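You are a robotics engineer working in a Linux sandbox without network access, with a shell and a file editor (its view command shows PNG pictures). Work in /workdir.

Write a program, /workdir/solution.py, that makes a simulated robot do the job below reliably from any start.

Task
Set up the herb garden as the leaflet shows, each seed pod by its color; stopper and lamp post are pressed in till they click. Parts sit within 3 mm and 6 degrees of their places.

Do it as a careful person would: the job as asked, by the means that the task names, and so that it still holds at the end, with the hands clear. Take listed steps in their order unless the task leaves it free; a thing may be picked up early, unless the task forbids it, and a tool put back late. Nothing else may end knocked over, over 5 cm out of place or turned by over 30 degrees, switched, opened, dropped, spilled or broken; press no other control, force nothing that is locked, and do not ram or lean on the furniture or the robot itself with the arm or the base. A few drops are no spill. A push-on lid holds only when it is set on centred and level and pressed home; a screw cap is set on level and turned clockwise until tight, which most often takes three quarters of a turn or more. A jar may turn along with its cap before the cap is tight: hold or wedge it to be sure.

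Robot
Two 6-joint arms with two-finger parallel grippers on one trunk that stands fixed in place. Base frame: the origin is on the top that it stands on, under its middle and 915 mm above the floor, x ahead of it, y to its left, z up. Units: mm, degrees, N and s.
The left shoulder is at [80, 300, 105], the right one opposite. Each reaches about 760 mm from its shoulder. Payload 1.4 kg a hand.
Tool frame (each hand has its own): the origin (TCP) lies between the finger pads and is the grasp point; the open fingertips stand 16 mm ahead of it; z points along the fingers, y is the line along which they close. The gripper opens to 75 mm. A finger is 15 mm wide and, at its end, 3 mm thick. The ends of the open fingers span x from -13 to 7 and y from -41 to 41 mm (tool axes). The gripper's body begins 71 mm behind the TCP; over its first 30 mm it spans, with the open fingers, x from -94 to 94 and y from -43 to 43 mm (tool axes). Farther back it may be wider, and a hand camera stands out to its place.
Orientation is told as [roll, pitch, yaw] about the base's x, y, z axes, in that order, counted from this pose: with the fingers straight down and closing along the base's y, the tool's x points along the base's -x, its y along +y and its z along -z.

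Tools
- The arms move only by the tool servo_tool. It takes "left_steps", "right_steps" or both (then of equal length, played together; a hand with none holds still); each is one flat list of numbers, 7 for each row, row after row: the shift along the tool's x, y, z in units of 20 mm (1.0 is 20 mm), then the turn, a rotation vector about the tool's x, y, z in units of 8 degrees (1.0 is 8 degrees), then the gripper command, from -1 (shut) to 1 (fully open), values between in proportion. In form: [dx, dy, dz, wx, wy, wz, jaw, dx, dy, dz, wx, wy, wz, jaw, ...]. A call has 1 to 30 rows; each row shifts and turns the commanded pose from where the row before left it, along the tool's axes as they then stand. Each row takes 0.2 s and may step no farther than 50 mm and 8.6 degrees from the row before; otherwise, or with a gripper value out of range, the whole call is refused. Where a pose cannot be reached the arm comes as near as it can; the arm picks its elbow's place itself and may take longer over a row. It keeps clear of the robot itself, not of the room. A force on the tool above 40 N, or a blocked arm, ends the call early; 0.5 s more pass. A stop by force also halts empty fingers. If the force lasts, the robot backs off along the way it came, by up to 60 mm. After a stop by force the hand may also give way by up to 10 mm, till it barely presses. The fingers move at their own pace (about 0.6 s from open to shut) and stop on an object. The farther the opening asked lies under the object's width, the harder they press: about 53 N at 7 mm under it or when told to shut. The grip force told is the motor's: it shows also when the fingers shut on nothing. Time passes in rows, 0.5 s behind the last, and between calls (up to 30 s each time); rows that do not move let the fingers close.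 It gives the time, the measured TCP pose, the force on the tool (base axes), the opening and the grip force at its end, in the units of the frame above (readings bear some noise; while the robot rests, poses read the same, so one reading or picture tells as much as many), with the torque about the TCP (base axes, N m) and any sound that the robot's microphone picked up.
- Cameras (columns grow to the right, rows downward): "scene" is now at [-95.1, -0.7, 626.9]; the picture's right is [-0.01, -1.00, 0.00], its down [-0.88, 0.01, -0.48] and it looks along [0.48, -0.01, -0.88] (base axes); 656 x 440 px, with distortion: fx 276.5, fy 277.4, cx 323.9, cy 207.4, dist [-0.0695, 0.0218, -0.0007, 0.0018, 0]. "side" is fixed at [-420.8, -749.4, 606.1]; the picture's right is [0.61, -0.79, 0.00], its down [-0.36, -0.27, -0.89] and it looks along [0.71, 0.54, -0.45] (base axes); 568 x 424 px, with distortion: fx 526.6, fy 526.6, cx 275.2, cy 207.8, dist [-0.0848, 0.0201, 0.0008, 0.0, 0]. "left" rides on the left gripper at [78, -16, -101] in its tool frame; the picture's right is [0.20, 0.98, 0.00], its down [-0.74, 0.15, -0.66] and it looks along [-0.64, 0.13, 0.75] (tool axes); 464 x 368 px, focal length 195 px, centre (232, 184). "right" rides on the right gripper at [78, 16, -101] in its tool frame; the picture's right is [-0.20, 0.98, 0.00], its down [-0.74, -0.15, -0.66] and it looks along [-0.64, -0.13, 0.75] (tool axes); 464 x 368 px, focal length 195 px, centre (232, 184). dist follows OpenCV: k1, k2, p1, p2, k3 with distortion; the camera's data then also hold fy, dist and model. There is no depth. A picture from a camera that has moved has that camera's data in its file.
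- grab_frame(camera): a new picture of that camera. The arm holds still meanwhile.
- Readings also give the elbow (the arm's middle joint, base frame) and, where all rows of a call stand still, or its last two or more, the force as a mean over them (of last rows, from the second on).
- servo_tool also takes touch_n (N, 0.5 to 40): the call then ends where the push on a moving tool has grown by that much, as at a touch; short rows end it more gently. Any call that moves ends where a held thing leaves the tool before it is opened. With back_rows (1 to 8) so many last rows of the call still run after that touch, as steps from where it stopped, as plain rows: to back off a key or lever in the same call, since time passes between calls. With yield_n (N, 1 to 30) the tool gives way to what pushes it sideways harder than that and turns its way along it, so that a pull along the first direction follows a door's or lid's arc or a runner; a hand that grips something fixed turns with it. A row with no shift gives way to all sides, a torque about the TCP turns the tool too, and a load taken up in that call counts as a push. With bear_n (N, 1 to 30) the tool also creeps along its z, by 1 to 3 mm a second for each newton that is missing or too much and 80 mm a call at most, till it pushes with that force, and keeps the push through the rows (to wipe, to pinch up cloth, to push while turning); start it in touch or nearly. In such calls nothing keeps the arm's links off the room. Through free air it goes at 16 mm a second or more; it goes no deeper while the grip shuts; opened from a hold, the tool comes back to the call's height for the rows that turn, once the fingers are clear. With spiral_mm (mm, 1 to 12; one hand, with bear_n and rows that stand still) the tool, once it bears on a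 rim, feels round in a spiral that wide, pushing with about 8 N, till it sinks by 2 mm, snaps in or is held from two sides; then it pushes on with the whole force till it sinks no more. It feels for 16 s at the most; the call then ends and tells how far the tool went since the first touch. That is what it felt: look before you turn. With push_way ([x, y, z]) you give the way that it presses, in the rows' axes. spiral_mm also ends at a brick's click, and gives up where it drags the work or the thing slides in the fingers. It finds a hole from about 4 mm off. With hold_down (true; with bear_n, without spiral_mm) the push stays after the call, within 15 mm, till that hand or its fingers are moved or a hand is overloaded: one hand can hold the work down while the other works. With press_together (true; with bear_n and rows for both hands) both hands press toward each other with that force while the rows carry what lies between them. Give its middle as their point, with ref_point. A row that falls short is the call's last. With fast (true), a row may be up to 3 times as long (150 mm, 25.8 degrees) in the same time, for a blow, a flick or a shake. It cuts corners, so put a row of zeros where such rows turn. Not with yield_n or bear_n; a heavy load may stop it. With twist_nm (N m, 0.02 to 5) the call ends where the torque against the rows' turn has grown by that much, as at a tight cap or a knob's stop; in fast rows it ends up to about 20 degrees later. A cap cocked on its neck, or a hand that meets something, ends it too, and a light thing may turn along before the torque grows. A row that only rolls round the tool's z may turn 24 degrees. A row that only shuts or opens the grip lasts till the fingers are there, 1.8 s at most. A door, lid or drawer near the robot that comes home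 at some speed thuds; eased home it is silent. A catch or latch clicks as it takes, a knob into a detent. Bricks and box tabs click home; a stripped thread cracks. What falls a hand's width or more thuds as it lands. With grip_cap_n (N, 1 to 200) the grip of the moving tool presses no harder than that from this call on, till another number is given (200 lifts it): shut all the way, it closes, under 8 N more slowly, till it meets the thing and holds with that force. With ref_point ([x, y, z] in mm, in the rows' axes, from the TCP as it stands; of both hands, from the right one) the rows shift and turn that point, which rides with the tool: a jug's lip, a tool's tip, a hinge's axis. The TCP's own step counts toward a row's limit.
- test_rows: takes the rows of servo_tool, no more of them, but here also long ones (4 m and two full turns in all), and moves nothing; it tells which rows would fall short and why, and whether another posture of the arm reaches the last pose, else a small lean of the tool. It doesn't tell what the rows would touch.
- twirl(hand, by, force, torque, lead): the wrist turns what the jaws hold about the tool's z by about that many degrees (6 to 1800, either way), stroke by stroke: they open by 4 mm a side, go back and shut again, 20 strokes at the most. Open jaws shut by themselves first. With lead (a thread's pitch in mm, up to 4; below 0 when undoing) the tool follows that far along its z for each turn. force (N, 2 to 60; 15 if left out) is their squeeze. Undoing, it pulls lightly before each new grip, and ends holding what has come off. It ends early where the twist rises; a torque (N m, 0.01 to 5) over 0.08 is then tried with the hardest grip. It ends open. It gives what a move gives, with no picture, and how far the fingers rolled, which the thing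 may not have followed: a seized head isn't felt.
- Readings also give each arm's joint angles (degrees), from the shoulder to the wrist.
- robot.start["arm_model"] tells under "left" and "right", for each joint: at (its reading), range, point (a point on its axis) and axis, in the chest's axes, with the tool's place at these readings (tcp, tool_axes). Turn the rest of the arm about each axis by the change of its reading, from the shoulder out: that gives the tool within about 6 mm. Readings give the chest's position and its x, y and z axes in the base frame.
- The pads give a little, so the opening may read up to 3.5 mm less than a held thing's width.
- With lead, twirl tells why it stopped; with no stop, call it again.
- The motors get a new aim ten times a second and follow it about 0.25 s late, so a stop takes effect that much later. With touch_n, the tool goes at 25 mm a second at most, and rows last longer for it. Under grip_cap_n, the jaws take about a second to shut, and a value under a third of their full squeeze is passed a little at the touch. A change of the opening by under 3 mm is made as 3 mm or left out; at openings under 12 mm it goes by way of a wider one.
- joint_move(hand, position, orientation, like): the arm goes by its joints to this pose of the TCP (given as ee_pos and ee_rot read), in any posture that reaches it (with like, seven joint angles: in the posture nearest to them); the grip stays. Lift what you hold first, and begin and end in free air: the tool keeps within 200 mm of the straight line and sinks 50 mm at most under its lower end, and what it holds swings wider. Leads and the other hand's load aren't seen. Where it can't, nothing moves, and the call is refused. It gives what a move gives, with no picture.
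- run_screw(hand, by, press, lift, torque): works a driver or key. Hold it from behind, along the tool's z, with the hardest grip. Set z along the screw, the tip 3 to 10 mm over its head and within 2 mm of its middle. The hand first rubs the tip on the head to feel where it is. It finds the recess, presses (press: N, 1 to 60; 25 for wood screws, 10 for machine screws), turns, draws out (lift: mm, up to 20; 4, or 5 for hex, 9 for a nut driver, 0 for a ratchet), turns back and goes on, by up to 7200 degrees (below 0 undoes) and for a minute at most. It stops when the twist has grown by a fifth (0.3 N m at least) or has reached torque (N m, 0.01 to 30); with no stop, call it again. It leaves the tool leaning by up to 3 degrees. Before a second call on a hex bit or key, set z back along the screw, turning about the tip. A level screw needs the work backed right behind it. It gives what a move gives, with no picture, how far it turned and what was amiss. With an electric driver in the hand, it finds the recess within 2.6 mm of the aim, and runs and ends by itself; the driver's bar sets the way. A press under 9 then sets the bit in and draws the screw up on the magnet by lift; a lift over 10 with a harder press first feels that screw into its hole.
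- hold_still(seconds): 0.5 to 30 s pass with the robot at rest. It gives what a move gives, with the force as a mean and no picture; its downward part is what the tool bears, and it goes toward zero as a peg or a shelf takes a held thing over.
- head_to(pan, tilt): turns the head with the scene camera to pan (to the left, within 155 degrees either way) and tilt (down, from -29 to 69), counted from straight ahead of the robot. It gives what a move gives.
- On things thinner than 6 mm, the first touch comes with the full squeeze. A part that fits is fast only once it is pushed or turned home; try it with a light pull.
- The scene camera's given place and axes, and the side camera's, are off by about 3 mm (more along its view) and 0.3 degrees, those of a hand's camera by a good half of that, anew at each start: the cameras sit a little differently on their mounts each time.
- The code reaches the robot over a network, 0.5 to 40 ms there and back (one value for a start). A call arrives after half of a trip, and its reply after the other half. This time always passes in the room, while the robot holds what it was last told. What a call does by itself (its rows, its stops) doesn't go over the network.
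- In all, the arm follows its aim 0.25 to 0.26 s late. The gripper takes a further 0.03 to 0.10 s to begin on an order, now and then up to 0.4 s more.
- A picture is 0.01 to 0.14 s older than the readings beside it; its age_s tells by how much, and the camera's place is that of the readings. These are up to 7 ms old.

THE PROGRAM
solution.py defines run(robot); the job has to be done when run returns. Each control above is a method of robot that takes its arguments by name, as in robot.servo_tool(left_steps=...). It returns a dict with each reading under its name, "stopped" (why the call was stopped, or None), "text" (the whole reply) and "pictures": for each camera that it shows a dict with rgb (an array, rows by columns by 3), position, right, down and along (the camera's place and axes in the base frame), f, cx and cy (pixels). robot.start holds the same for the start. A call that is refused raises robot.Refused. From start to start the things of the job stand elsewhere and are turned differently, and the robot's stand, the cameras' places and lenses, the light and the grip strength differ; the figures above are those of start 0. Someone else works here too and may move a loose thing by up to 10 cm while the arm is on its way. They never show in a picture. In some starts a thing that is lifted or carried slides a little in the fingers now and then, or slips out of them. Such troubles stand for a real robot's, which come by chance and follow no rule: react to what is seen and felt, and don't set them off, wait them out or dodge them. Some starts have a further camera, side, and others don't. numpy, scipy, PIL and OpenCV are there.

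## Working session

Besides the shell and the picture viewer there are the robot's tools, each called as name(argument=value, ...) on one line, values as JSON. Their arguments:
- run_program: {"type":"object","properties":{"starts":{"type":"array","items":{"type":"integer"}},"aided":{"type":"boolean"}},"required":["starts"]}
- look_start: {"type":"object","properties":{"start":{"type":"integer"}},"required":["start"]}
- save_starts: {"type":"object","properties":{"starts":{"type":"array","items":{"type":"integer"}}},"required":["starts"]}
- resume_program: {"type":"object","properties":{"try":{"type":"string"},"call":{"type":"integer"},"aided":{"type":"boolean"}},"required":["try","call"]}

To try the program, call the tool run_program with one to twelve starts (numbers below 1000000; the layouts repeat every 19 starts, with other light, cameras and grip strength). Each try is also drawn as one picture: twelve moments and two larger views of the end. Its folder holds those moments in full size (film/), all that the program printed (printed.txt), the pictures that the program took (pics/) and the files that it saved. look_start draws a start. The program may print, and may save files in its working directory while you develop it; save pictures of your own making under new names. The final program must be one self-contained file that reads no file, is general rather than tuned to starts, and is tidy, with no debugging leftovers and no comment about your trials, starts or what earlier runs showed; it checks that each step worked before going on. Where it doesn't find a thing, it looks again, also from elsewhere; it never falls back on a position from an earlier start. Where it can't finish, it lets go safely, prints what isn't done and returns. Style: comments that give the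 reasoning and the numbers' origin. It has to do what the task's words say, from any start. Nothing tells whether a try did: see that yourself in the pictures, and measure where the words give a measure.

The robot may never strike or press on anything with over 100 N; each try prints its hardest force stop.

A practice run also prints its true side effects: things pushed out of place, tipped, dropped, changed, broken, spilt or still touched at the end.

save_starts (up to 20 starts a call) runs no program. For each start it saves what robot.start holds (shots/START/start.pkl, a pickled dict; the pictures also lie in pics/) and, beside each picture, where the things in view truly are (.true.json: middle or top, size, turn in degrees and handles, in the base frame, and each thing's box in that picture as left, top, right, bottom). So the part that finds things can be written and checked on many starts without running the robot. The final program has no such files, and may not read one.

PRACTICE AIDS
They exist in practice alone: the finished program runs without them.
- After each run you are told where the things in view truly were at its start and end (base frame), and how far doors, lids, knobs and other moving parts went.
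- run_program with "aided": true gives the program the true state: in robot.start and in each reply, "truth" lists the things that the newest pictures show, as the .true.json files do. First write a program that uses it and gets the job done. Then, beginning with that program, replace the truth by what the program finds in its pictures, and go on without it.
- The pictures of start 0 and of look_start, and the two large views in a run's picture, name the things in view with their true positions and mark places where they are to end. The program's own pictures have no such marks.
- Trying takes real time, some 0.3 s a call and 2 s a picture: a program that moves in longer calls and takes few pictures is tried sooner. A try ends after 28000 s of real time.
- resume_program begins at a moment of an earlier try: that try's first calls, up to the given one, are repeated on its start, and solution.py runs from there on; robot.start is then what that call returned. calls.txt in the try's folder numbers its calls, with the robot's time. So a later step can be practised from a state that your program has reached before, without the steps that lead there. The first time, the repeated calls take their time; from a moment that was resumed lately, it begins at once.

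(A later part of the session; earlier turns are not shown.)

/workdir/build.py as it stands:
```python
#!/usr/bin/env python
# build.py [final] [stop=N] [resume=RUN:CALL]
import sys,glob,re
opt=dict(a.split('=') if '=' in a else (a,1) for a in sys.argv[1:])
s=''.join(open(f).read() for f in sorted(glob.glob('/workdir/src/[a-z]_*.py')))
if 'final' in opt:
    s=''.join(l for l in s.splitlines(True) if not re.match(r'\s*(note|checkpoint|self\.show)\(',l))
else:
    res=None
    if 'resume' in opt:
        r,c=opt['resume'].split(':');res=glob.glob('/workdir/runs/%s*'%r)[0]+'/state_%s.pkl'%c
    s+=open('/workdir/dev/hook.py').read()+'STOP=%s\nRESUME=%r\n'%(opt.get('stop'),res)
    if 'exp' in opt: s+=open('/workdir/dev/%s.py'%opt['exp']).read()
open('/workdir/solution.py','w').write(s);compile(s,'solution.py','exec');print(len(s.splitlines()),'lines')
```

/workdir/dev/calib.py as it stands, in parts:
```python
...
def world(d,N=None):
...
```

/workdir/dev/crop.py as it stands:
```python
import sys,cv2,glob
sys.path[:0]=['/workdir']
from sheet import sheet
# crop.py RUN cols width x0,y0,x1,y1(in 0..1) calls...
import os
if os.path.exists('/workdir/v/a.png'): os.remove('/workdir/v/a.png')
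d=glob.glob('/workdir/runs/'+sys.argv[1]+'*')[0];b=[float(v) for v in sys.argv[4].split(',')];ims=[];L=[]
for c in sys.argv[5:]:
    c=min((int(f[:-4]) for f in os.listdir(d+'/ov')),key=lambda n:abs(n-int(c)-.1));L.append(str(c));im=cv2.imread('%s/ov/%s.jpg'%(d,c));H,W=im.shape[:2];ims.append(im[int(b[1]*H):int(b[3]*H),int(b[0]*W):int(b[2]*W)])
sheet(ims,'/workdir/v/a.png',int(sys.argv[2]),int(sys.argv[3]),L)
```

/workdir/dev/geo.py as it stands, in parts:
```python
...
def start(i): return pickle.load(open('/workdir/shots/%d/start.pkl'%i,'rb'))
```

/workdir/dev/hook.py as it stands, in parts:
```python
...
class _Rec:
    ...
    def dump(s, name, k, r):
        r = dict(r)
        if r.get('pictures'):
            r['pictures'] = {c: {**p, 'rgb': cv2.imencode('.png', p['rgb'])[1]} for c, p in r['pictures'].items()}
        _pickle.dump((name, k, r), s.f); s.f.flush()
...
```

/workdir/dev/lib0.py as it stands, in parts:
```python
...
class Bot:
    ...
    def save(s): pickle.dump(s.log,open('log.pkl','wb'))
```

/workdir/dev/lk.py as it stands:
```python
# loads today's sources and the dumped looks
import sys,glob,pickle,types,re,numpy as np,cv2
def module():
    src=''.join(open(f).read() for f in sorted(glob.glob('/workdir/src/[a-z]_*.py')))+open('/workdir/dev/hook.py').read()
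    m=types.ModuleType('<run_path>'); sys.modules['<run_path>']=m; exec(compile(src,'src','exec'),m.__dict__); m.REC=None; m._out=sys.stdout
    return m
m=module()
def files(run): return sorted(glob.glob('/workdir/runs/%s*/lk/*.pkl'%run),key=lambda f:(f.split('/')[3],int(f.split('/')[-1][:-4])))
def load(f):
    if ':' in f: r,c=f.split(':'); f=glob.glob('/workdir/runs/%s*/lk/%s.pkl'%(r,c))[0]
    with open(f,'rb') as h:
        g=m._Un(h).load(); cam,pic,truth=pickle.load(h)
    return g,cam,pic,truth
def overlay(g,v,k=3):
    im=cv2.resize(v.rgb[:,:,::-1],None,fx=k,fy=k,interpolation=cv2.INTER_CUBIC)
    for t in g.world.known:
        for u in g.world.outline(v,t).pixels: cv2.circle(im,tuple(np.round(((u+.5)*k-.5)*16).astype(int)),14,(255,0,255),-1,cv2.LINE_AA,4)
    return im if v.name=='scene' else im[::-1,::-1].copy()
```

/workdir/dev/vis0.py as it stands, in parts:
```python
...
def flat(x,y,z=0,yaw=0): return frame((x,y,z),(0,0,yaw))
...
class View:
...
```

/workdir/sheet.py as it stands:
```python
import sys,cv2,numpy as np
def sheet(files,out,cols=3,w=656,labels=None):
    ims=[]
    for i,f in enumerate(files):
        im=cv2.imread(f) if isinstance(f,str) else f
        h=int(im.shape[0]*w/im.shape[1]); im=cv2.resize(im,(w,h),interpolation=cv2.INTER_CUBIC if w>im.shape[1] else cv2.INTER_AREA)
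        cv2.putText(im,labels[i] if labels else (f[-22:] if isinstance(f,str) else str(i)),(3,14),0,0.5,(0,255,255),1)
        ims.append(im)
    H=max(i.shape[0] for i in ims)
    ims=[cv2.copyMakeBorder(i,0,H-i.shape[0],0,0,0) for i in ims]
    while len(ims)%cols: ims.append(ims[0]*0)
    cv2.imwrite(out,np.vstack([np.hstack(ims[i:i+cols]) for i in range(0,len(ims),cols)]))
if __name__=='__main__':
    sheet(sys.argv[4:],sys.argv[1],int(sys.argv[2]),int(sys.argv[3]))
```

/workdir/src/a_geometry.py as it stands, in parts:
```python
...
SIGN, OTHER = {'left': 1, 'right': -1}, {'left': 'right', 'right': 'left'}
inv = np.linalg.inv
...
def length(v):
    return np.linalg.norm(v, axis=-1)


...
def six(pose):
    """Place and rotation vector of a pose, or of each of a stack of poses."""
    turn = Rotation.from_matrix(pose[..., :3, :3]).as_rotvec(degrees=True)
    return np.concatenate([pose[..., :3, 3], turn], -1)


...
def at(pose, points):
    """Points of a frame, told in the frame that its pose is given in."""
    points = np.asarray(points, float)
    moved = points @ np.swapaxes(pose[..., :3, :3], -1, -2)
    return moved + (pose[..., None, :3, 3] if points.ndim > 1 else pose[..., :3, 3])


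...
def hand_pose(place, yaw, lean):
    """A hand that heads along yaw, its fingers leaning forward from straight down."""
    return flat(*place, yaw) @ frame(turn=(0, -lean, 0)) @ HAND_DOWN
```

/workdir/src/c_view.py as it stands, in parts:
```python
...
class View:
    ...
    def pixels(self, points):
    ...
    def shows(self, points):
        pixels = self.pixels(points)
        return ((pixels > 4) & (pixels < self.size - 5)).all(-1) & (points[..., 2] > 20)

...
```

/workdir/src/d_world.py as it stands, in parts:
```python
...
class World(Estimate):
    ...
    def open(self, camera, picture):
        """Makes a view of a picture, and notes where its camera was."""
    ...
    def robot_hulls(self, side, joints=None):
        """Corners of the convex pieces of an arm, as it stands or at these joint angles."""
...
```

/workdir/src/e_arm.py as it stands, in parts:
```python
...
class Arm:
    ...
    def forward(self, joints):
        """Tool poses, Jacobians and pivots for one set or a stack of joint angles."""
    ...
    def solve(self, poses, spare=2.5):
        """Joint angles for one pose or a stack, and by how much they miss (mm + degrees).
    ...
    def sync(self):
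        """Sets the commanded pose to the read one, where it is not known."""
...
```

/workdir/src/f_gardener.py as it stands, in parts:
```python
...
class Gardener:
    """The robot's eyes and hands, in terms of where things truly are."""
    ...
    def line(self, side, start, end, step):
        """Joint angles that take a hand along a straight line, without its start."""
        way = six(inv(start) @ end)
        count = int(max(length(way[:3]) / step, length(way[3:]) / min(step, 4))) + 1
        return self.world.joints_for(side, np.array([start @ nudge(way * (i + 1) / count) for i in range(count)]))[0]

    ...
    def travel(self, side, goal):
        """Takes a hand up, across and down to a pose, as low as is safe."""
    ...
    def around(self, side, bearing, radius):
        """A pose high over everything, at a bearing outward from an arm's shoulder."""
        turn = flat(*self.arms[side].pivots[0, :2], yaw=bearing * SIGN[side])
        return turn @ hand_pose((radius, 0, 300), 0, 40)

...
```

```bash
cd /workdir; sed -n '284,296p' runs/028_start3/calls.txt | cut -c1-260; head -4 runs/028_start3/calls.txt | cut -c1-200; sed -n '94,112p' runs/028_start8/out.txt | sed 's/  */ /g' | cut -c1-150; sed -n '340,372p' runs/028_start12/out.txt | sed 's/  */ /g' | cut -c1-110;  sed -n '113,135p' runs/028_start13/out.txt | sed 's/  */ /g' | cut -c1-110
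```

```text
284 590.2 s grab_frame
285 593.8 s servo_tool
286 593.8 s grab_frame
287 595.5 s servo_tool
288 596.2 s joint_move
289 598.5 s servo_tool
290 600.5 s servo_tool
291 602.4 s servo_tool
292 603.5 s servo_tool
293 607.6 s servo_tool
294 608.7 s servo_tool
295 610.3 s servo_tool
296 612.6 s servo_tool
1 0.8 s joint_move
2 4.1 s servo_tool
3 10.7 s servo_tool
4 12.0 s servo_tool
 turned [ 0. 0. 0. -0. 0. 0.] [ 0.4 -0.1 -2.7] TRUE [313.0, 41.0] z0 t0 y4
 plan cost 1.1 lean 14 turn 0 spin 0
 travel left [235.3 338.4 94.6] room 18 at 0 [-1.3 0.7 -0.3 0.1 -0.2 0. ]
 look 70 left | all 0.58
 glide [-2.9 0.1 0. 0.4 0.1 -0.1] [-0.2 1.3 2.1]
 look 72 left | all 0.59
 text: left hand out of reach, approached as far as the arm can: row 4 (row 4: the arm would meet the robot's body; short by 5.0 mm and 1.0 degrees)
 glide [-10.5 1.1 -21.9 0.3 -0.3 -0.2] [-0.2 1. 0.8]
 text: left hand out of reach, approached as far as the arm can: row 1 (row 1: the arm would meet the robot's body; short by 4.0 mm and 0.0 degrees)
 glide [-10.5 1.2 -21.9 0.3 -0.3 -0.2] [-0.2 0.2 -0.6]
 text: left hand out of reach, approached as far as the arm can: row 1 (row 1: the arm would meet the robot's body; short by 5.0 mm and 0.0 degrees)
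 glide [-10.5 0.8 -21.8 0.3 -0.3 -0.2] [-0.6 0.4 0.5]
 text: left hand out of reach, approached as far as the arm can: row 1 (row 1: the arm would meet the robot's body; short by 5.0 mm and 0.0 degrees)
 glide [-10.5 0.8 -21.8 0.3 -0.3 -0.3] [-0.4 1. -0.4]
 width 0.0
!! TROUBLE the fingers missed it
 glide [ 0.6 -0.1 0.4 -0. -0.1 0. ] [ 0.4 -0.1 -2.5]
 plan cost 1.1 lean 14 turn 0 spin 0
 travel left [233.2 338.1 94.7] room 18 at 0 [ 0.1 -1.7 -0. 0.2 -0.2 0.4]
== yellow pod deck
 plan cost 0.7 lean 18 turn 14 spin 0
 travel right [ 232.3 -305.4 117.5] room 18 at 120 [ 0.3 -0.7 -3.4 0.2 -1.1 0.2]
 look 245 right | all 0.67
 glide [-0.4 0.5 0.2 -0. -0. 0.1] [ 0.1 -1.9 2.1]
 look 247 right | all 0.68
 text: right hand out of reach, approached as far as the arm can: row 2 (row 2: the arm would meet the robot's
 glide [ -5.5 0.1 -16.1 -0.1 -0.1 0.1] [ 0.9 -0.4 -0.1]
 text: right hand out of reach, approached as far as the arm can: row 3 (row 3: the arm would meet the robot's
 glide [ -6.6 -0.6 -15.7 0.1 -0.4 -0. ] [ 0.2 -0.5 0.6]
 glide [ -6.5 -0.7 -13.5 0. -0.3 0. ] [-0.2 -0.4 2.1]
 text: right hand out of reach, approached as far as the arm can: row 5 (row 5: the arm would meet the robot's
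 glide [ -6.5 -0.7 -13. 0. -0.3 -0. ] [-0.2 -0.1 0.7]
 width 0.0
!! TROUBLE the fingers missed it
 glide [-1.5 -0.1 -2.6 0.2 -0.5 -0.1] [ 0. -0.3 -3.1]
 plan cost 0.7 lean 18 turn 14 spin 0
 travel right [ 232.3 -305.4 117.6] room 18 at 0 [-0.2 0.2 0. -0.1 0.2 0.3]
 look 261 right | all 0.67
 glide [-1.6 0.1 -1.9 0.1 -0.4 0.1] [ 2.2 -0.3 2.1]
 look 263 right | all 0.68
 text: right hand out of reach, approached as far as the arm can: row 4 (row 4: the arm would meet the robot's
 glide [ -5.9 -0.3 -15.7 0.1 -0.3 0.2] [ 0.1 0. -0.1]
 text: right hand out of reach, approached as far as the arm can: row 2 (row 2: the arm would meet the robot's
 glide [ -6. -0.3 -15.7 0.1 -0.3 0.2] [-0.5 0. 0.2]
 text: right hand out of reach, approached as far as the arm can: row 2 (row 2: the arm would meet the robot's
 glide [ -6. -0.3 -15.6 0.1 -0.4 0.2] [-0.3 0. -0.5]
 text: right hand out of reach, approached as far as the arm can: row 2 (row 2: the arm would meet the robot's
 glide [ -6. -0.3 -15.6 0.1 -0.4 0.3] [0.1 0.1 0. ]
 width 0.0
!! TROUBLE the fingers missed it
 glide [-0.4 -0. -0.1 0. 0. -0. ] [-0.8 0.4 -3.2]
 plan cost 0.7 lean 18 turn 14 spin 0
== dipstick deck
 plan cost 0.7 lean 12 turn 14 spin -75
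 travel left [378. 400.5 137.2] room 18 at 150 [-1.3 -0.7 -0.8 -0.3 0. -0.4]
 look 79 left | all 0.55
 glide [ 0.2 -0.2 0.2 0. 0.3 -0.1] [5.6 2. 1.8]
 look 81 left | all 0.55
 glide [-2.5 1.2 -7.5 -0.3 -0.9 -0.1] [1. 1.9 6. ]
 glide [-2.6 1.5 -6.9 -0.5 -1.1 -0.1] [0.1 1.5 8.8]
 glide [-2.5 1. -6.6 -0.4 -1.1 0. ] [-1.2 0.1 8.6]
 glide [-2.5 1. -6.4 -0.4 -1.1 0. ] [-1.8 -0.1 9.7]
 width 0.0
!! TROUBLE the fingers missed it
 glide [ 0.7 -0. 2.1 -0. 0.4 -0.1] [-0.2 0.1 -2.9]
 plan cost 0.7 lean 12 turn 14 spin -75
 travel left [377.9 400.3 137.2] room 18 at 150 [ 1.1 -0.1 4.4 0.1 0.5 0.3]
 look 92 left | all 0.55
 glide [ 1.5 -0.6 3.7 0. 0.8 0.1] [ 0.5 -0.8 2.5]
 look 94 left | all 0.55
 glide [ -3.5 -1.5 -10.2 -0.1 -1.4 0.3] [ 0.7 -1.5 9.4]
 glide [-3.5 -1.3 -9.6 -0.1 -1.5 0.3] [-1. -1.8 12. ]
 glide [-3.6 -1.2 -9.2 -0.2 -1.6 0.3] [-2.6 -3. 12.2]
 glide [-3.6 -1.2 -9. -0.2 -1.7 0.3] [-3. -3.1 13.5]
 width 0.0
```

```bash
cd /workdir; python dev/crop.py 028_start13 3 460 0.1,0.2,0.9,0.9 79 81 92 94 107 120; grep -i "dip" runs/028_start13/printed.txt | head
```

```text
Trouble with the dipstick: the fingers missed it
Trouble with the dipstick: the fingers missed it
Trouble with the dipstick: the fingers missed it
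```

View /workdir/v/a.png

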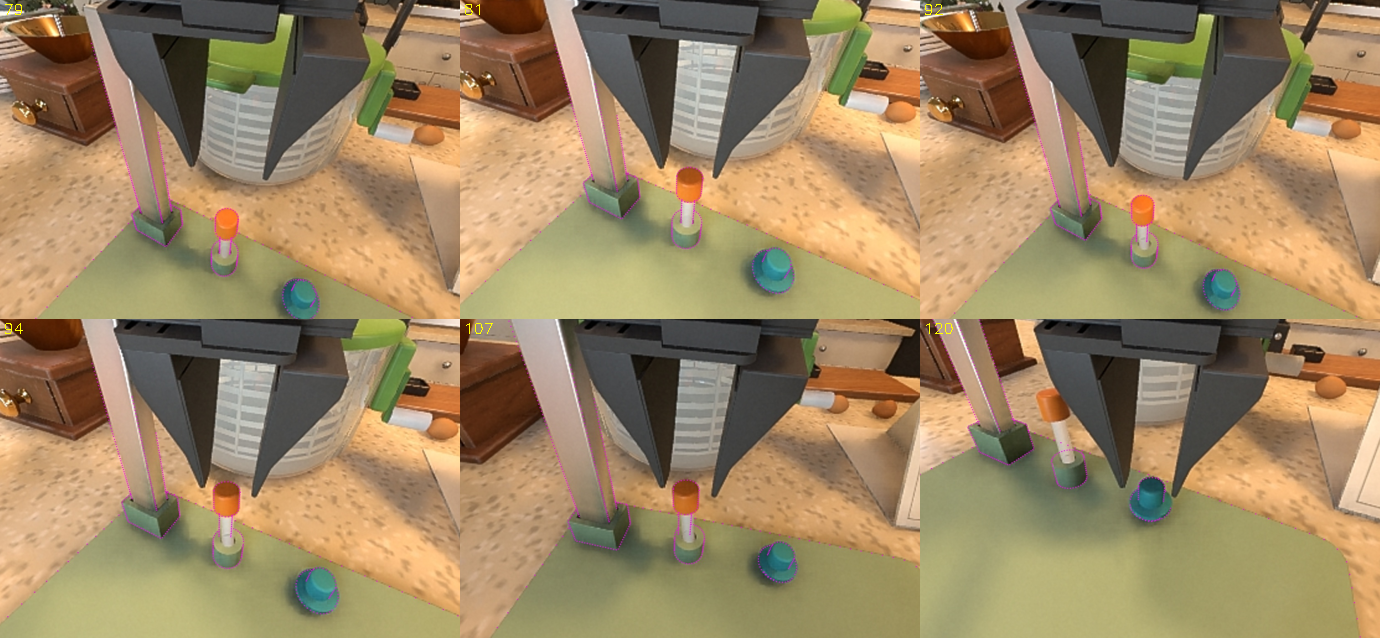

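```bash
cd /workdir; for d in runs/028*; do grep -A9 "== dipstick" $d/out.txt | grep "plan\|glide" | head -4 | sed 's/  */ /g' | tr '\n' '|' | cut -c1-200; echo; done; cat > dev/t26.py <<'E'
import sys; sys.path[:0]=['/workdir/dev','/workdir']
from lk import *
from sheet import sheet
from scipy.spatial import ConvexHull
import itertools
ims=[]
for st,cam,side in [(0,'side','right'),(0,'scene','left'),(0,'scene','right'),(0,'side','left')]:
    S=pickle.load(open('/workdir/shots/%d/start.pkl'%st,'rb'))
    class R: start=S
    g=m.Gardener(R); v=m.View(S['pictures'][cam]); k=5
    im=cv2.resize(v.rgb[:,:,::-1],None,fx=k,fy=k,interpolation=cv2.INTER_CUBIC)
    im=np.clip(255*(im/255.)**.55,0,255).astype(np.uint8)
    P=[]
    for h in g.world.robot_hulls(side)[:4]:
        p=(v.pixels(m.at(m.inv(v.told),h))+.5)*k; P.append(p)
        for a,b in itertools.combinations(range(len(h)),2):
            if len(h)==8 and bin(a^b).count('1')==1: cv2.line(im,tuple(p[a].astype(int)),tuple(p[b].astype(int)),(255,0,255),1)
    P=np.vstack(P); c=P.mean(0).astype(int); r=int(np.ptp(P,axis=0).max()*.8)
    im=np.pad(im,((r,r),(r,r),(0,0))); ims.append(im[c[1]:c[1]+2*r,c[0]:c[0]+2*r])
sheet(ims,'/workdir/v/a.png',2,650,['a','b','c','d'])
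E
python dev/t26.py
```

```text
 plan cost 1.8 lean 19 turn 14 spin -75| glide [-2.3 0.1 -2.6 -0.1 -0.3 0.1] [4.3 2.2 1.8]| glide [ 0.5 -0.3 -1. -0.1 -0.2 0. ] [0.6 0.9 2.3]|

 plan cost 0.1 lean 10 turn 14 spin -75| glide [ 0.5 1.4 -1.5 -0.5 -0.4 0.1] [5.6 0.7 1.7]| glide [-0.5 1.3 -7.9 -0.5 -0.5 0. ] [ 0. -0.2 6.4]| glide [-0.6 1.2 -7.7 -0.5 -0.5 0. ] [0.5 0.2 8.4]|

 plan cost 0.7 lean 12 turn 14 spin -75| glide [ 0.2 -0.2 0.2 0. 0.3 -0.1] [5.6 2. 1.8]| glide [-2.5 1.2 -7.5 -0.3 -0.9 -0.1] [1. 1.9 6. ]| glide [-2.6 1.5 -6.9 -0.5 -1.1 -0.1] [0.1 1.5 8.8]|

 plan cost 1.3 lean 16 turn 14 spin -75| glide [-0.8 -0.9 -2. -0. -0.3 -0. ] [4. 0.1 1.9]| glide [-0.4 -0.3 -1.3 -0. -0.4 0. ] [-0.3 0. 1.8]|

 plan cost 1.2 lean 16 turn 14 spin -75| glide [-0.1 2. -2.4 -0.1 -0.2 -0. ] [4.4 0.6 1.9]| glide [ 1.4 1.7 -0.2 -0.1 0.1 -0.2] [-0.5 1.1 1.9]| glide [-2.4 1.1 -0.9 -0.1 -0.3 -0. ] [-4.1 -0.5 -1.5]|

 plan cost 1.7 lean 16 turn 0 spin -45| glide [-0. 0.1 1.6 -0.1 0. -0.3] [4.3 2.4 1.7]| glide [-0.4 1.7 0.2 -0. -0. -0.3] [-0. 0.8 2.2]|

 plan cost 0.9 lean 12 turn 14 spin -75| glide [ 0.2 -0.3 0.4 -0.1 0.3 -0.1] [5. 2.1 1.5]| glide [ 0.3 -0.3 -3.2 0. 0.3 -0.2] [2.4 1.1 4.1]| glide [ 0.1 -0.3 -2.6 -0. -0.1 -0.2] [2.2 0.8 4.9]|

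 plan cost 1.8 lean 19 turn 14 spin -75| glide [ 0.3 1.8 -0.9 -0.1 -0.3 -0.1] [4.1 1.7 1.7]| glide [-0.3 1.8 -1.8 -0.4 -0.4 -0.1] [-0. 1.3 2. ]| glide [-0.8 0.4 -1.9 -0. -0.4 -0.1] [-3. -0.1 -0.6]|


 plan cost 1.8 lean 19 turn 14 spin -75| glide [-0.3 1. 1.3 -0.3 0.3 0.1] [4.8 1.6 1.9]| glide [ 0.3 -2.1 0.8 -0.1 -0. -0.2] [0.6 1.5 2.3]| glide [ 0.2 -1.6 -0.4 -0.1 -0. 0.2] [-2.4 -1.5 -2.2]|
```

View /workdir/v/a.png

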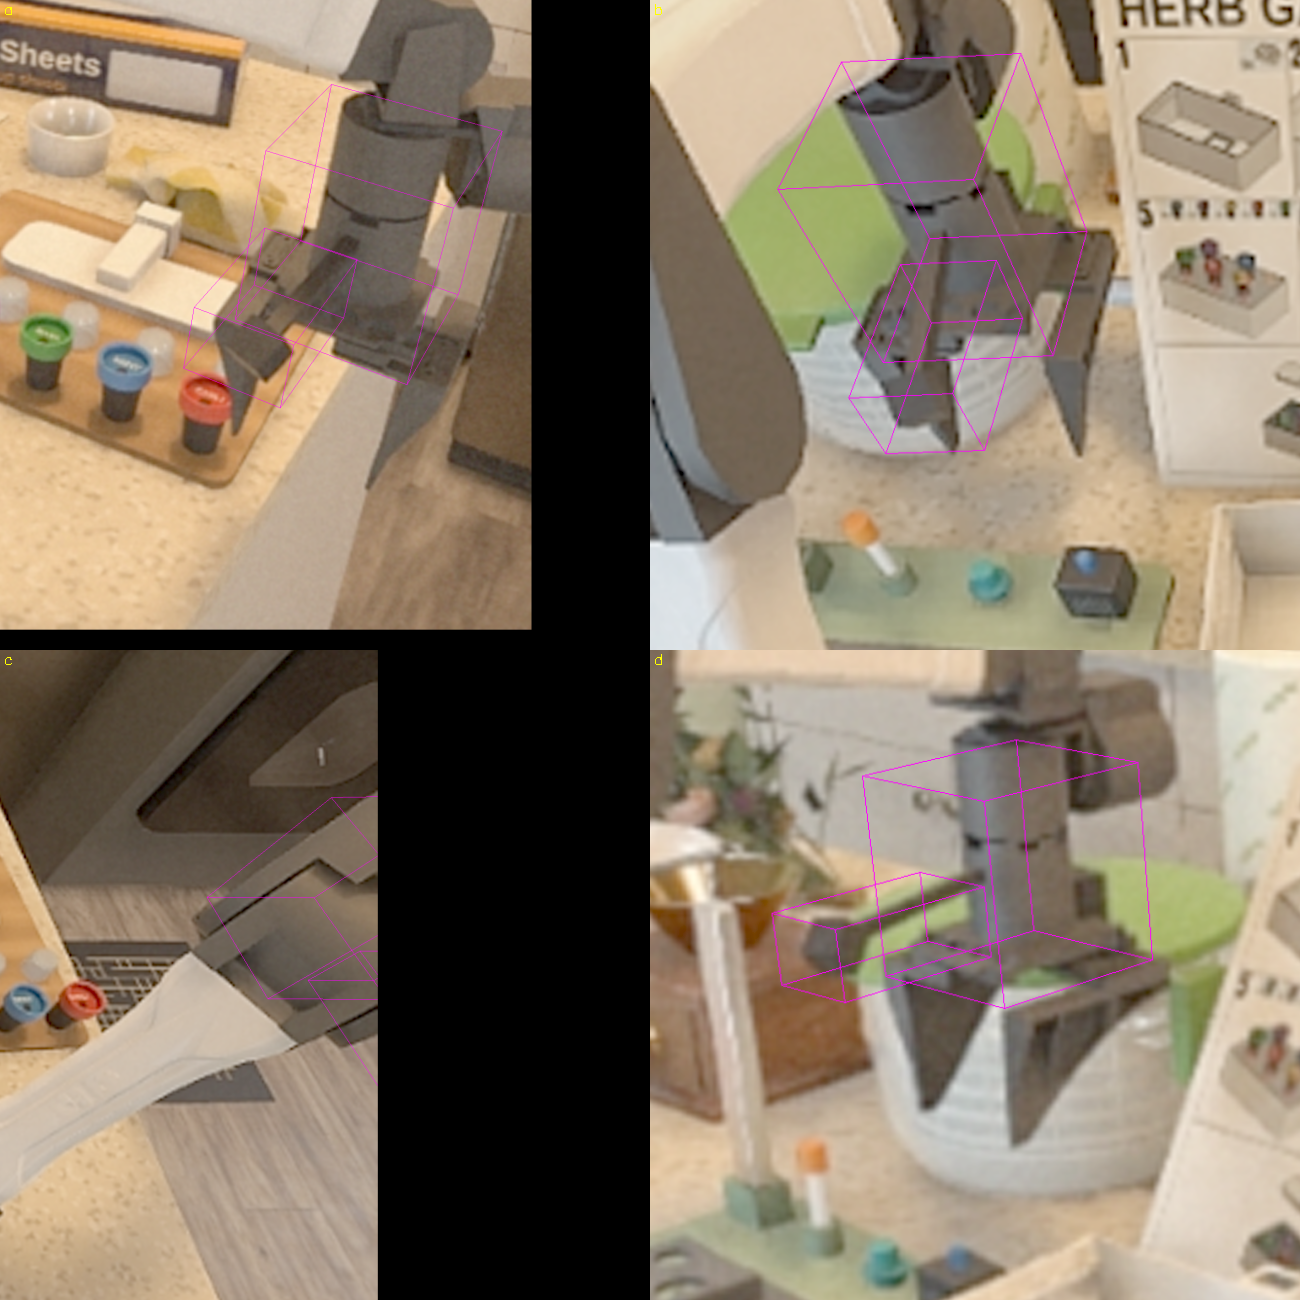

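```bash
cd /workdir; cat > dev/t27.py <<'E'
import sys; sys.path[:0]=['/workdir/dev','/workdir']
from lk import *
from sheet import sheet
ims=[];L=[]
for run,c in (('028_start13',79),('028_start13',92),('028_start12',0)):
    fs=[f for f in files(run) if f.split('/')[3]==run]
    if c: fs=[f for f in fs if f.endswith('/%d.pkl'%c)]
    else: fs=fs[:1]
    for f in fs:
        g,cam,pic,truth=load(f); v=g.world.open(cam,pic); k=3
        im=cv2.resize(v.rgb[:,:,::-1],None,fx=k,fy=k,interpolation=cv2.INTER_CUBIC)
        for x in range(400,701,50):
            for y in range(250,601,50):
                q=m.at(m.inv(v.camera.pose),np.array([x,y,0.]))
                if v.shows(q):
                    p=((v.pixels(q)+.5)*k).astype(int); 
                    if cam!='scene': p=np.array(im.shape[1::-1])-p
                    L.append((len(ims),p,'%d,%d'%(x,y)))
        if cam!='scene': im=im[::-1,::-1].copy()
        for i,p,t in L:
            if i==len(ims): cv2.circle(im,tuple(p),3,(255,0,255),-1); cv2.putText(im,t,tuple(p+3),0,.4,(0,0,0),1)
        ims.append(im if cam!='scene' else im[100:900,300:1300])
sheet(ims[1:],'/workdir/v/a.png',2,800,['a','b','c'])
E
python dev/t27.py
```

```text
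(no output)
```

View /workdir/v/a.png

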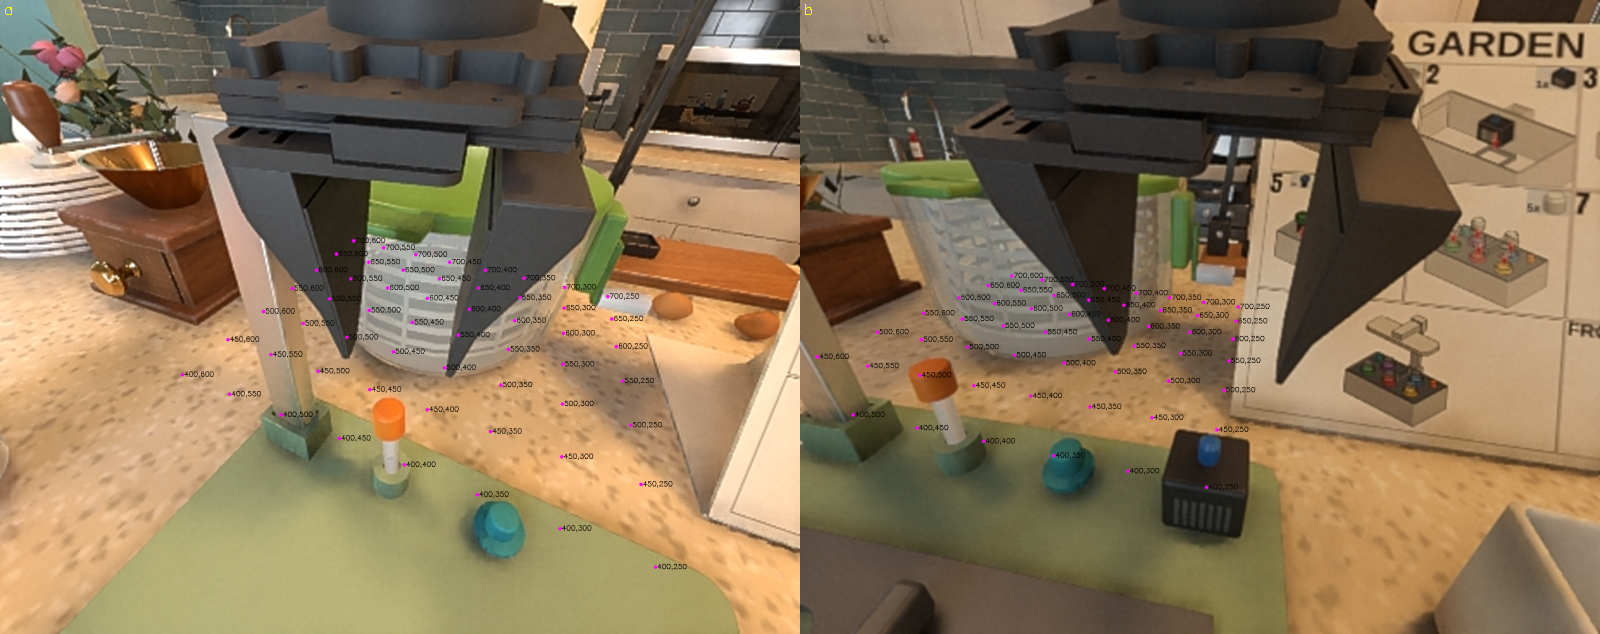

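```bash
cd /workdir; cat > dev/expC.py <<'E'

def _run(robot):
    g = Gardener(robot); R = []; rng = np.random.default_rng(1)
    for side in SIGN:
        arm = g.arms[side]; arm.sync()
        g.travel(side, g.around(side, 0, 260))
        n = 0
        while n < 220:
            b = rng.uniform(-70, 60) * SIGN[side]; r = rng.uniform(110, 230)
            P = flat(*arm.pivots[0, :2], yaw=b) @ hand_pose((r, 0, rng.uniform(15, 140)), rng.uniform(-60, 60), rng.uniform(0, 45))
            c = at(P, g.world.mounts[side][:3, 3]); d = length(c - arm.pivots[1])
            q, miss = arm.solve(P)
            if d > 120 or miss > .5: continue
            n += 1
            mid = flat(*arm.pivots[0, :2], yaw=b) @ flat(90, 0, 0) @ inv(flat(*arm.pivots[0, :2], yaw=b)) @ P
            rows = []
            for a, z in ((arm.aim, mid), (mid, P)):
                s = six(inv(a) @ z); rows += [*s[:3] / 20, *s[3:] / 8, 1]
            t = REC.r.test_rows(**{side + '_steps': [float(v) for v in rows]})['text']
            R.append((side, P, q, c, t))
    _pickle.dump(R, open('R.pkl', 'wb'))
E
python build.py exp=expC
```

```text
1627 lines
```

run_program(starts=[0], aided=true)

```text
start 0: the program ran to its end; ended at 20 s after 444 calls; force stops 0; side effects: none; picture: runs/029_start0/film.png
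truly, at the start (base frame, mm): herb garden tank middle [320.0, 60.0, 38.0], turned -88.0 degrees; water pump middle [352.0, 261.0, 32.0], turned -96.0 degrees; pod deck middle [248.0, 371.0, 21.0], turned -96.0 degrees; basil seed pod middle [262.0, -426.0, 33.0], turned -87.0 degrees; clear dome middle [319.0, -303.0, 23.0], turned -87.0 degrees; chili seed pod middle [268.0, -546.0, 33.0], turned -87.0 degrees; clear dome middle [322.0, -363.0, 23.0], turned -87.0 degrees; dill seed pod middle [256.0, -307.0, 33.0], turned -87.0 degrees; clear dome middle [325.0, -423.0, 23.0], turned -87.0 degrees; thyme seed pod middle [259.0, -366.0, 33.0], turned -87.0 degrees; clear dome middle [328.0, -483.0, 23.0], turned -87.0 degrees; mint seed pod middle [265.0, -486.0, 33.0], turned -87.0 degrees; clear dome middle [331.0, -543.0, 23.0], turned -87.0 degrees; orange dipstick middle [366.0, 400.0, 42.0], turned -96.0 degrees; grow lamp hood middle [432.0, -418.0, 26.0], turned -87.0 degrees; teal filler stopper middle [359.0, 335.0, 21.0], turned -96.0 degrees
truly, at the end (base frame, mm): herb garden tank middle [320.0, 60.0, 38.0], turned -88.0 degrees; water pump middle [352.0, 261.0, 32.0], turned -96.0 degrees; pod deck middle [248.0, 371.0, 21.0], turned -96.0 degrees; basil seed pod middle [262.0, -426.0, 33.0], turned -87.0 degrees; clear dome middle [319.0, -303.0, 23.0], turned -87.0 degrees; chili seed pod middle [268.0, -546.0, 33.0], turned -87.0 degrees; clear dome middle [322.0, -363.0, 23.0], turned -87.0 degrees; dill seed pod middle [256.0, -307.0, 33.0], turned -87.0 degrees; clear dome middle [325.0, -423.0, 23.0], turned -87.0 degrees; thyme seed pod middle [259.0, -366.0, 33.0], turned -87.0 degrees; clear dome middle [328.0, -483.0, 23.0],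 turned -87.0 degrees; mint seed pod middle [265.0, -486.0, 33.0], turned -87.0 degrees; clear dome middle [331.0, -543.0, 23.0], turned -87.0 degrees; orange dipstick middle [366.0, 400.0, 42.0], turned -96.0 degrees; grow lamp hood middle [432.0, -418.0, 26.0], turned -87.0 degrees; teal filler stopper middle [359.0, 335.0, 21.0], turned -96.0 degrees
calls 4 real 78 cpu 2
```

```bash
cd /workdir; cat > dev/t28.py <<'E'
import sys; sys.path[:0]=['/workdir/dev','/workdir']
from lk import *
import collections
R=pickle.load(open('/workdir/runs/029_start0/R.pkl','rb'))
print(collections.Counter(re.sub(r'[\d.]+','N',r[4])[:260] for r in R).most_common(5))
from PIL import Image,ImageDraw
im=Image.new('RGB',(800,900),'white');d=ImageDraw.Draw(im)
for side,P,q,c,t in R:
    s=np.array([60,300*m.SIGN[side]]); r=np.hypot(*(c[:2]-s)); bad='body' in t
    x,y=r*5,900-c[2]*4; d.ellipse((x-3,y-3,x+3,y+3),fill='red' if bad else 'green')
for v in range(0,160,20): d.line((v*5,0,v*5,900),fill='#ddd'); d.text((v*5,0),str(v),fill='black')
for v in range(0,220,20): d.line((0,900-v*4,800,900-v*4),fill='#ddd'); d.text((0,900-v*4),str(v),fill='black')
im.save('/workdir/v/a.png')
E
python dev/t28.py
```

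```text
[('every row is in reach', 264), ("left hand would fall short: row N (row N: the arm would meet the robot's body; short by N mm and N degrees; no clear posture reaches the last pose from here; it does with the tool turned by [-N, N, -N] degrees about the base axes)", 33), ("right hand would fall short: row N (row N: the arm would meet the robot's body; short by N mm and N degrees; no clear posture reaches the last pose from here; it does with the tool turned by [-N, N, -N] degrees about the base axes)", 31), ("right hand would fall short: row N (row N: the arm would meet the robot's body; short by N mm and N degrees; no clear posture reaches the last pose from here; it does with the tool turned by [-N, N, N] degrees about the base axes)", 22), ("left hand would fall short: row N (row N: the arm would meet the robot's body; short by N mm and N degrees; no clear posture reaches the last pose from here; it does with the tool turned by [N, N, N] degrees about the base axes)", 17)]
```

View /workdir/v/a.png

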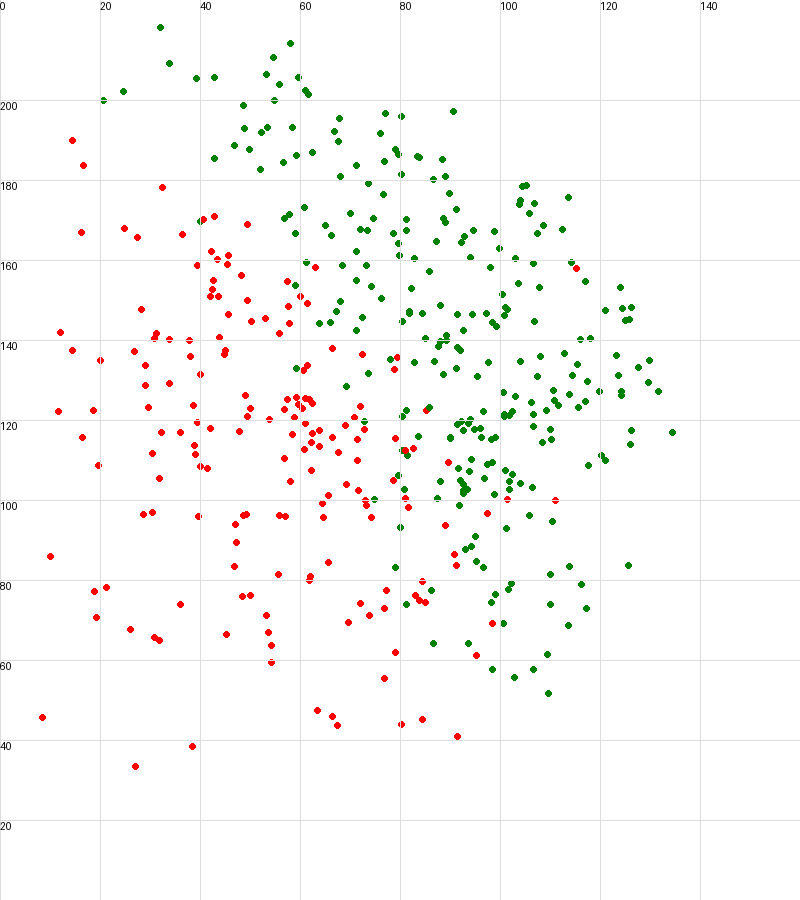

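```bash
cd /workdir; cat > dev/t29.py <<'E'
import sys; sys.path[:0]=['/workdir/dev','/workdir']
from lk import *
R=pickle.load(open('/workdir/runs/029_start0/R.pkl','rb'))
S=pickle.load(open('/workdir/shots/0/start.pkl','rb'))
class Ro: start=S
g=m.Gardener(Ro)
def seg(p,a,b):
    t=np.clip((p-a)@(b-a)/((b-a)@(b-a)),0,1); return np.linalg.norm(p-a-t*(b-a))
F=[]
for side,P,q,c,t in R:
    pv=g.arms[side].forward(q)[2]
    F.append([seg(c,pv[0]*(1,1,0),pv[1]),seg(pv[4],pv[1],pv[2]),seg(pv[5],pv[1],pv[2]),seg(c,pv[1],pv[2]),*q,c[2],'body' in t])
F=np.array(F); bad=F[:,-1]>0
for lo in range(50,120,5):
    k=(F[:,0]>=lo)&(F[:,0]<lo+5); print(lo,k.sum(),(k&bad).sum())
print(F[bad&(F[:,0]>76)].round())
print(F[~bad].min(0))
print(g.arms['left'].limits)
E
python dev/t29.py
```

```text
50 18 18
55 22 21
60 29 22
65 19 9
70 32 11
75 33 2
80 38 6
85 28 2
90 30 0
95 30 1
100 26 0
105 26 0
110 12 0
115 13 1
[[  85.  179.  136.   88.  -50.  -41.  153.   47.   51.  -59.   69.    1.]
 [ 118.  198.  147.  117.    2.  -39.  140.   71.  100.   53.  158.    1.]
 [  77.  148.  111.   91.   56.  -51.  163.   35.  112.   31.   45.    1.]
 [  84.  122.   79.   99.   37.  -55.  162.   56.  128.   65.   41.    1.]
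 [  82.  219.  168.   49.   -2.  -47.  134.   73.   83.  -19.  184.    1.]
 [  98.  170.  121.   98.   -6.  -44.  150.   60.  111.   57.  100.    1.]
 [  88.  159.  109.   88.   38.  -45.  153.   59.  105.   48.   97.    1.]
 [  85.  166.  121.   85.  -11.  -39.  144.   83.   50. -102.  100.    1.]
 [  84.  140.   96.   90.  -11.  -53.  157.   60.  130.   65.   61.    1.]
 [  79.  177.  126.   79.   74.  -49.  147.   65.  106.   43.  122.    1.]
 [  82.  164.  117.   83.  -53.  -40.  155.   50.  102.   38.   84.    1.]
 [  85.  229.  179.   54.  -32.  -43.  132.   72.   88.   -7.  190.    1.]]
[ 59.2 145.7 101.3  54.  -79.  -59.6 123.1  19.9  45.7 -93.3  51.5   0. ]
[[-148.  -88.    2.  -88.    2. -118.]
 [ 173.  118.  175.   88.  178.  118.]]
```

```bash
cd /workdir; sed -n '/== post/,$p' runs/028_start12/out.txt | grep -v "glide\|travel\|look" | sed 's/  */ /g' | cut -c1-110 | tail -62; echo; sed -n '/== post/,$p' runs/028_start7/out.txt | grep -v "glide\|travel" | sed 's/  */ /g' | cut -c1-110
```

```text
 hover [-2.6 4.1 59.5 -3.5 -7.8 -0.5] [ 2.7 -3.6 2.7] 
 seen [ 2.4 -1.8 48.6 -4.6 -9. -0.2] [ 2. -3.5 2.8] 
 touch [ 2.6 -1. 40.3 -4.9 -8.8 0.3] [ 1.4 -4.3 3.1] 
 down [ 0.9 -0.4 35. -4.3 -8.5 -0.5] [ 0.8 -0.6 3.3] 
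 slid [-0. 0.5 34.9 -4.7 -8.8 0.1] [ 4.9 -4.6 2.7] 
 righted [-0.6 1.9 20.6 0.9 1. 0.1] [-2.3 3.5 -5. ] 
 sunk [ 0.9 0.7 22.9 0.5 0.1 0.3] [ 3.1 -3.3 1.4] 
 IN [ 0.9 0.7 22.9 0.5 0.1 0.3] [ 3.1 -3.3 1.4] 
 down [ 0.2 0.3 12. 0.4 0.1 -0.3] [ 2.8 -4.7 2.8] 
 down [ 0.2 -0.1 1.9 -0. -0. 0.1] [ 3.2 -4.9 3.1] 
 down [-0. -0.4 1.6 -0.4 -0.2 0.2] [ 2.8 -4.6 5.3] 
 pressed [-0.9 0.3 0.1 -0.2 0. 0.2] [-0.2 0.3 3.9] 
 pressed [-2.5 1.4 -1.1 0. 0.3 0.2] [-0.1 0. 9.1] 
 pressed [-4.2 2.7 -2.5 0.3 0.7 0.1] [ 0.3 -1.2 15.1] 
 pressed [-5.7 2.8 -4. 0.4 1. 0. ] [-0.3 -0.1 19.3] 
 text: heard: snap
 pressed [ -6.4 4.4 -10.5 1.2 1.5 -0. ] [ 0.9 -0.4 22.7] 
 weigh post 0.07 -> 0.18
 seated [16.8 4.1 1.3 1.6 -7.5 0.5] [-0.1 -0.4 5.4] 
 released [16.7 2.3 -6.1 0.4 -5.4 0.7] [ 0.2 -0.2 -2.7] 
## call 582 t 1799
== hood post
 plan cost 1.3 lean 41 turn 0 spin 0
 width 29.6
 in hand [-2. 0. -0.4 0. 0.1 -0.1]
 watch cost 13.3 room 29 range 246
 hover [-13.1 -3.9 40.2 4.2 -7.2 1.6] [-0.3 5.2 1.5] TRUE [269.0, 36.0] z201 t13 y11
 seen [-9.8 -0.2 35.3 4.7 -7.4 0.5] [-0.9 -5.1 -4.4] TRUE [272.0, 41.0] z196 t13 y10
 touch [-3.2 0.9 34.9 4.9 -9.2 -0.4] [-1.8 1.7 3.8] 
 down [-3.6 1.1 34.6 4.9 -9.2 -0. ] [-1.4 1.5 3. ] 
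 slid [-0.7 2.1 34.8 4.7 -9. -0.3] [-1.7 -5.5 -2.3] 
 righted [ 1.8 3.1 33.8 1.7 -1.7 -0.5] [-2.4 -5.1 -1.2] 
 sunk [ 7.3 3.5 31.7 1.9 -3.1 -1. ] [-1.8 0.9 6.6] 
 BLOCKED [ 7.3 3.5 31.7 1.9 -3.1 -1. ] [-1.8 0.9 6.6] 
 seen [-11.1 -0.4 32.6 3.5 -7.3 0.6] [1.3 5.1 2.5] TRUE [272.0, 42.0] z201 t11 y9
 touch [-5.3 -0.4 32.1 4.3 -8.1 0.4] [-1. 5.2 3. ] 
 down [-3.3 0.3 30.8 4.5 -8.5 0.1] [-2.1 1.2 2.9] 
 slid [-1.4 1.4 30.7 4.1 -8.1 0.2] [-2.5 -4.6 -1.6] 
 righted [ 0.9 2. 30.3 1. -1.3 -0.5] [-2.4 -5.2 -2. ] 
 sunk [ 3.3 -0. 21.8 0.6 -1.2 -0.3] [0.2 5.5 4.2] 
 IN [ 3.3 -0. 21.8 0.6 -1.2 -0.3] [0.2 5.5 4.2] 
 down [ 1.4 0.5 20.2 1.4 -1.1 -0. ] [0.1 3. 3.4] 
 seated [ 1.4 0.2 21.4 1.4 -2.6 0.3] [0.1 3. 3.4] TRUE [287.0, 46.0] z203 t6 y9
 seen [-7.3 -1.7 33.9 4.2 -7.4 -0.3] [0.7 4.9 2.6] TRUE [277.0, 42.0] z201 t11 y8
 touch [-4.5 -1.5 32.3 4.5 -8.1 -0.1] [-0.8 4.9 2.5] 
 down [-2.8 -0.1 31.1 4.4 -8.5 0.2] [-1.8 3.6 4.7] 
 slid [ 0.2 2.2 31.1 4.2 -8.4 0. ] [-2.3 -5.5 -2.9] 
 righted [ 1.7 1. 21. 0.2 -0.4 -0.3] [-0.5 -5.7 -4.9] 
 sunk [ 2.7 0.5 21.1 0.7 -1. -0.3] [0.8 5.3 3.9] 
 IN [ 2.7 0.5 21.1 0.7 -1. -0.3] [0.8 5.3 3.9] 
 down [ 1.2 0.5 19.5 1.5 -1.1 -0. ] [0.2 3.9 5.4] 
 seated [ 1.3 0.3 20.2 1.5 -2.1 0.4] [0.2 3.9 5.4] TRUE [287.0, 46.0] z203 t5 y9
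 seen [-5.1 -2.1 35.8 4.1 -7.5 -0.7] [1.1 5.3 2.5] TRUE [278.0, 42.0] z203 t11 y8
 touch [-3.9 -2.3 32.4 4.4 -8. -0.1] [-0.5 4.9 2.8] 
 down [-1.6 -1.4 31.4 4.1 -8.8 0. ] [-1.3 3.8 5.3] 
 slid [ 1.4 1.4 30.5 4.1 -8.5 -0.1] [-0.9 -4.8 -3.3] 
 righted [ 1.8 1.2 18.5 -0.2 -0.1 -0.1] [-0.4 -5.8 -5.7] 
 sunk [ 2.4 1.4 19.1 0.6 -0.8 -0.1] [1.1 5.8 4. ] 
 IN [ 2.4 1.4 19.1 0.6 -0.8 -0.1] [1.1 5.8 4. ] 
 down [ 0.8 0.4 18.1 1.3 -0.8 0.1] [0.1 3.7 3.8] 
 seated [ 2.4 0.5 18.6 1.2 -1.4 0.3] [0.1 3.7 3.8] TRUE [287.0, 45.0] z202 t5 y9
 released [ 2.4 0.6 17.6 0.9 -1.1 -0. ] [-0.8 -6.2 -5.7] TRUE [287.0, 45.0] z203 t4 y9

== post tank
 plan cost 1.1 lean 30 turn 0 spin 0
 look 390 left | all 0.49
 weigh post 0.24 -> 0.30
 look 392 left | all 0.52
 width 23.2
 look 396 left | all 0.48
 in hand [-1.2 -1.1 1.1 -0.6 -0.6 0. ]
 look 398 left post 0.52 | all 0.48
 look 400 left post 0.54 | all 0.59
 hover [-2.8 0.5 61.9 -4.1 -7.7 -0.4] [-2.2 4.1 -3.7] 
 look 402 left post 0.51 | all 0.58
 seen [ 0.2 -0.5 44.5 -3.9 -8.2 -0. ] [ 4.2 -3.8 3.1] 
 touch [-0.8 -0.7 39.5 -4.7 -8.6 -0.1] [ 2.6 -4.3 2.9] 
 down [-1.2 -0.2 37.7 -4.4 -8.4 -0.2] [-4. 3.9 -1.5] 
 slid [-2.2 1.2 37.1 -4.7 -8.8 -0.2] [ 3.2 -4.8 3.2] 
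 righted [-3.8 1.8 27.8 0.4 0.2 -0.3] [-3.6 3.6 -3.8] 
 sunk [-3.2 1. 27.7 0.3 0.2 -0.3] [-1.9 0.7 0.3] 
 IN [-3.2 1. 27.7 0.3 0.2 -0.3] [-1.9 0.7 0.3] 
 down [ 0.1 0. 20.2 -0. -0.5 -0.1] [ 0.1 -0.9 3.9] 
 down [ 0.5 0.4 19.8 -0.4 -1. 0. ] [ 1.9 -3.6 8.5] 
 pressed [-0.6 1. 16.5 -0.1 -0.7 0. ] [ 0.7 -0.2 2.8] 
 pressed [-2.4 1.9 13.6 0.1 -0.3 -0. ] [ 1.2 -1.2 8. ] 
 pressed [-4. 2.6 11.9 0.2 0.1 -0.1] [ 2.6 -2.1 16.3] 
 text: heard: snap
 pressed [-3.9 2.6 -3.8 1.1 1. -0.1] [ 2.3 -2. 14.7] 
 look 415 left post 0.55 | all 0.57
 seated [ 1.7 0.6 -0.2 0.5 -0.6 0.4] [ 2.4 -3.3 3. ] 
 look 419 left | all 0.58
 released [ 3.4 0.6 0.5 0.5 -1.4 0.1] [ 1.6 -0.9 -1.5] 
## call 419 t 1137
== hood post
 plan cost 1.9 lean 41 turn 0 spin 0
 look 422 right | all 0.69
 look 424 right | all 0.70
 width 29.4
 look 428 right | all 0.66
 in hand [ 0.2 -0.1 -1.5 0.1 0.2 0.2]
 look 430 right hood 0.60 | all 0.60
 watch cost 16.7 room 72 range 292
 look 434 right hood 0.49 | all 0.52
 look 435 left hood 0.47 | all 0.49
 hover [-9.6 -3.6 44.1 3.2 -7.4 -0.2] [2.6 4.6 2.7] TRUE [340.0, 28.0] z219 t8 y5
 look 437 right hood 0.52 | all 0.52
 look 438 left hood 0.43 | all 0.49
 seen [-3.6 -6.5 32.8 3. -6.7 0.1] [1.4 6.3 2.8] TRUE [346.0, 24.0] z209 t7 y5
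 touch [-3.1 -4. 32.5 3.9 -8.2 0. ] [2.9 4.2 3.5] 
 down [-2.8 -4.4 31.6 3.8 -8.2 -0.1] [0.4 2.6 4.6] 
 slid [ 0.1 0.6 27.3 4. -7.6 0.1] [-2.8 -1.3 0.1] 
 righted [ 0. -0.6 15.7 -0.3 0.6 -0.1] [-4.4 -5.4 -4.7] 
 sunk [-0.6 0.2 16.5 -0.1 0.2 0.1] [2.7 5.4 3.5] 
 IN [-0.6 0.2 16.5 -0.1 0.2 0.1] [2.7 5.4 3.5] 
 down [ 0. -0. 7.5 -0.1 0. 0.1] [2.7 6.3 3.6] 
 down [-0.1 -0.2 2.6 0.4 -0.3 -0.1] [2. 6.1 5.6] 
 look 446 right deck 0.22 hood 0.47 | all 0.49
 look 447 left hood 0.39 | all 0.47
 seated [-1.1 -0.6 1.5 0.6 0. 0.3] [2. 6.1 5.6] TRUE [350.0, 32.0] z195 t0 y5
 look 451 right | all 0.42
 look 452 left | all 0.47
 released [-0.7 -0.3 1.6 0.5 -1.6 -1. ] [-2.7 -6.5 -6. ] TRUE [350.0, 33.0] z193 t2 y3
```

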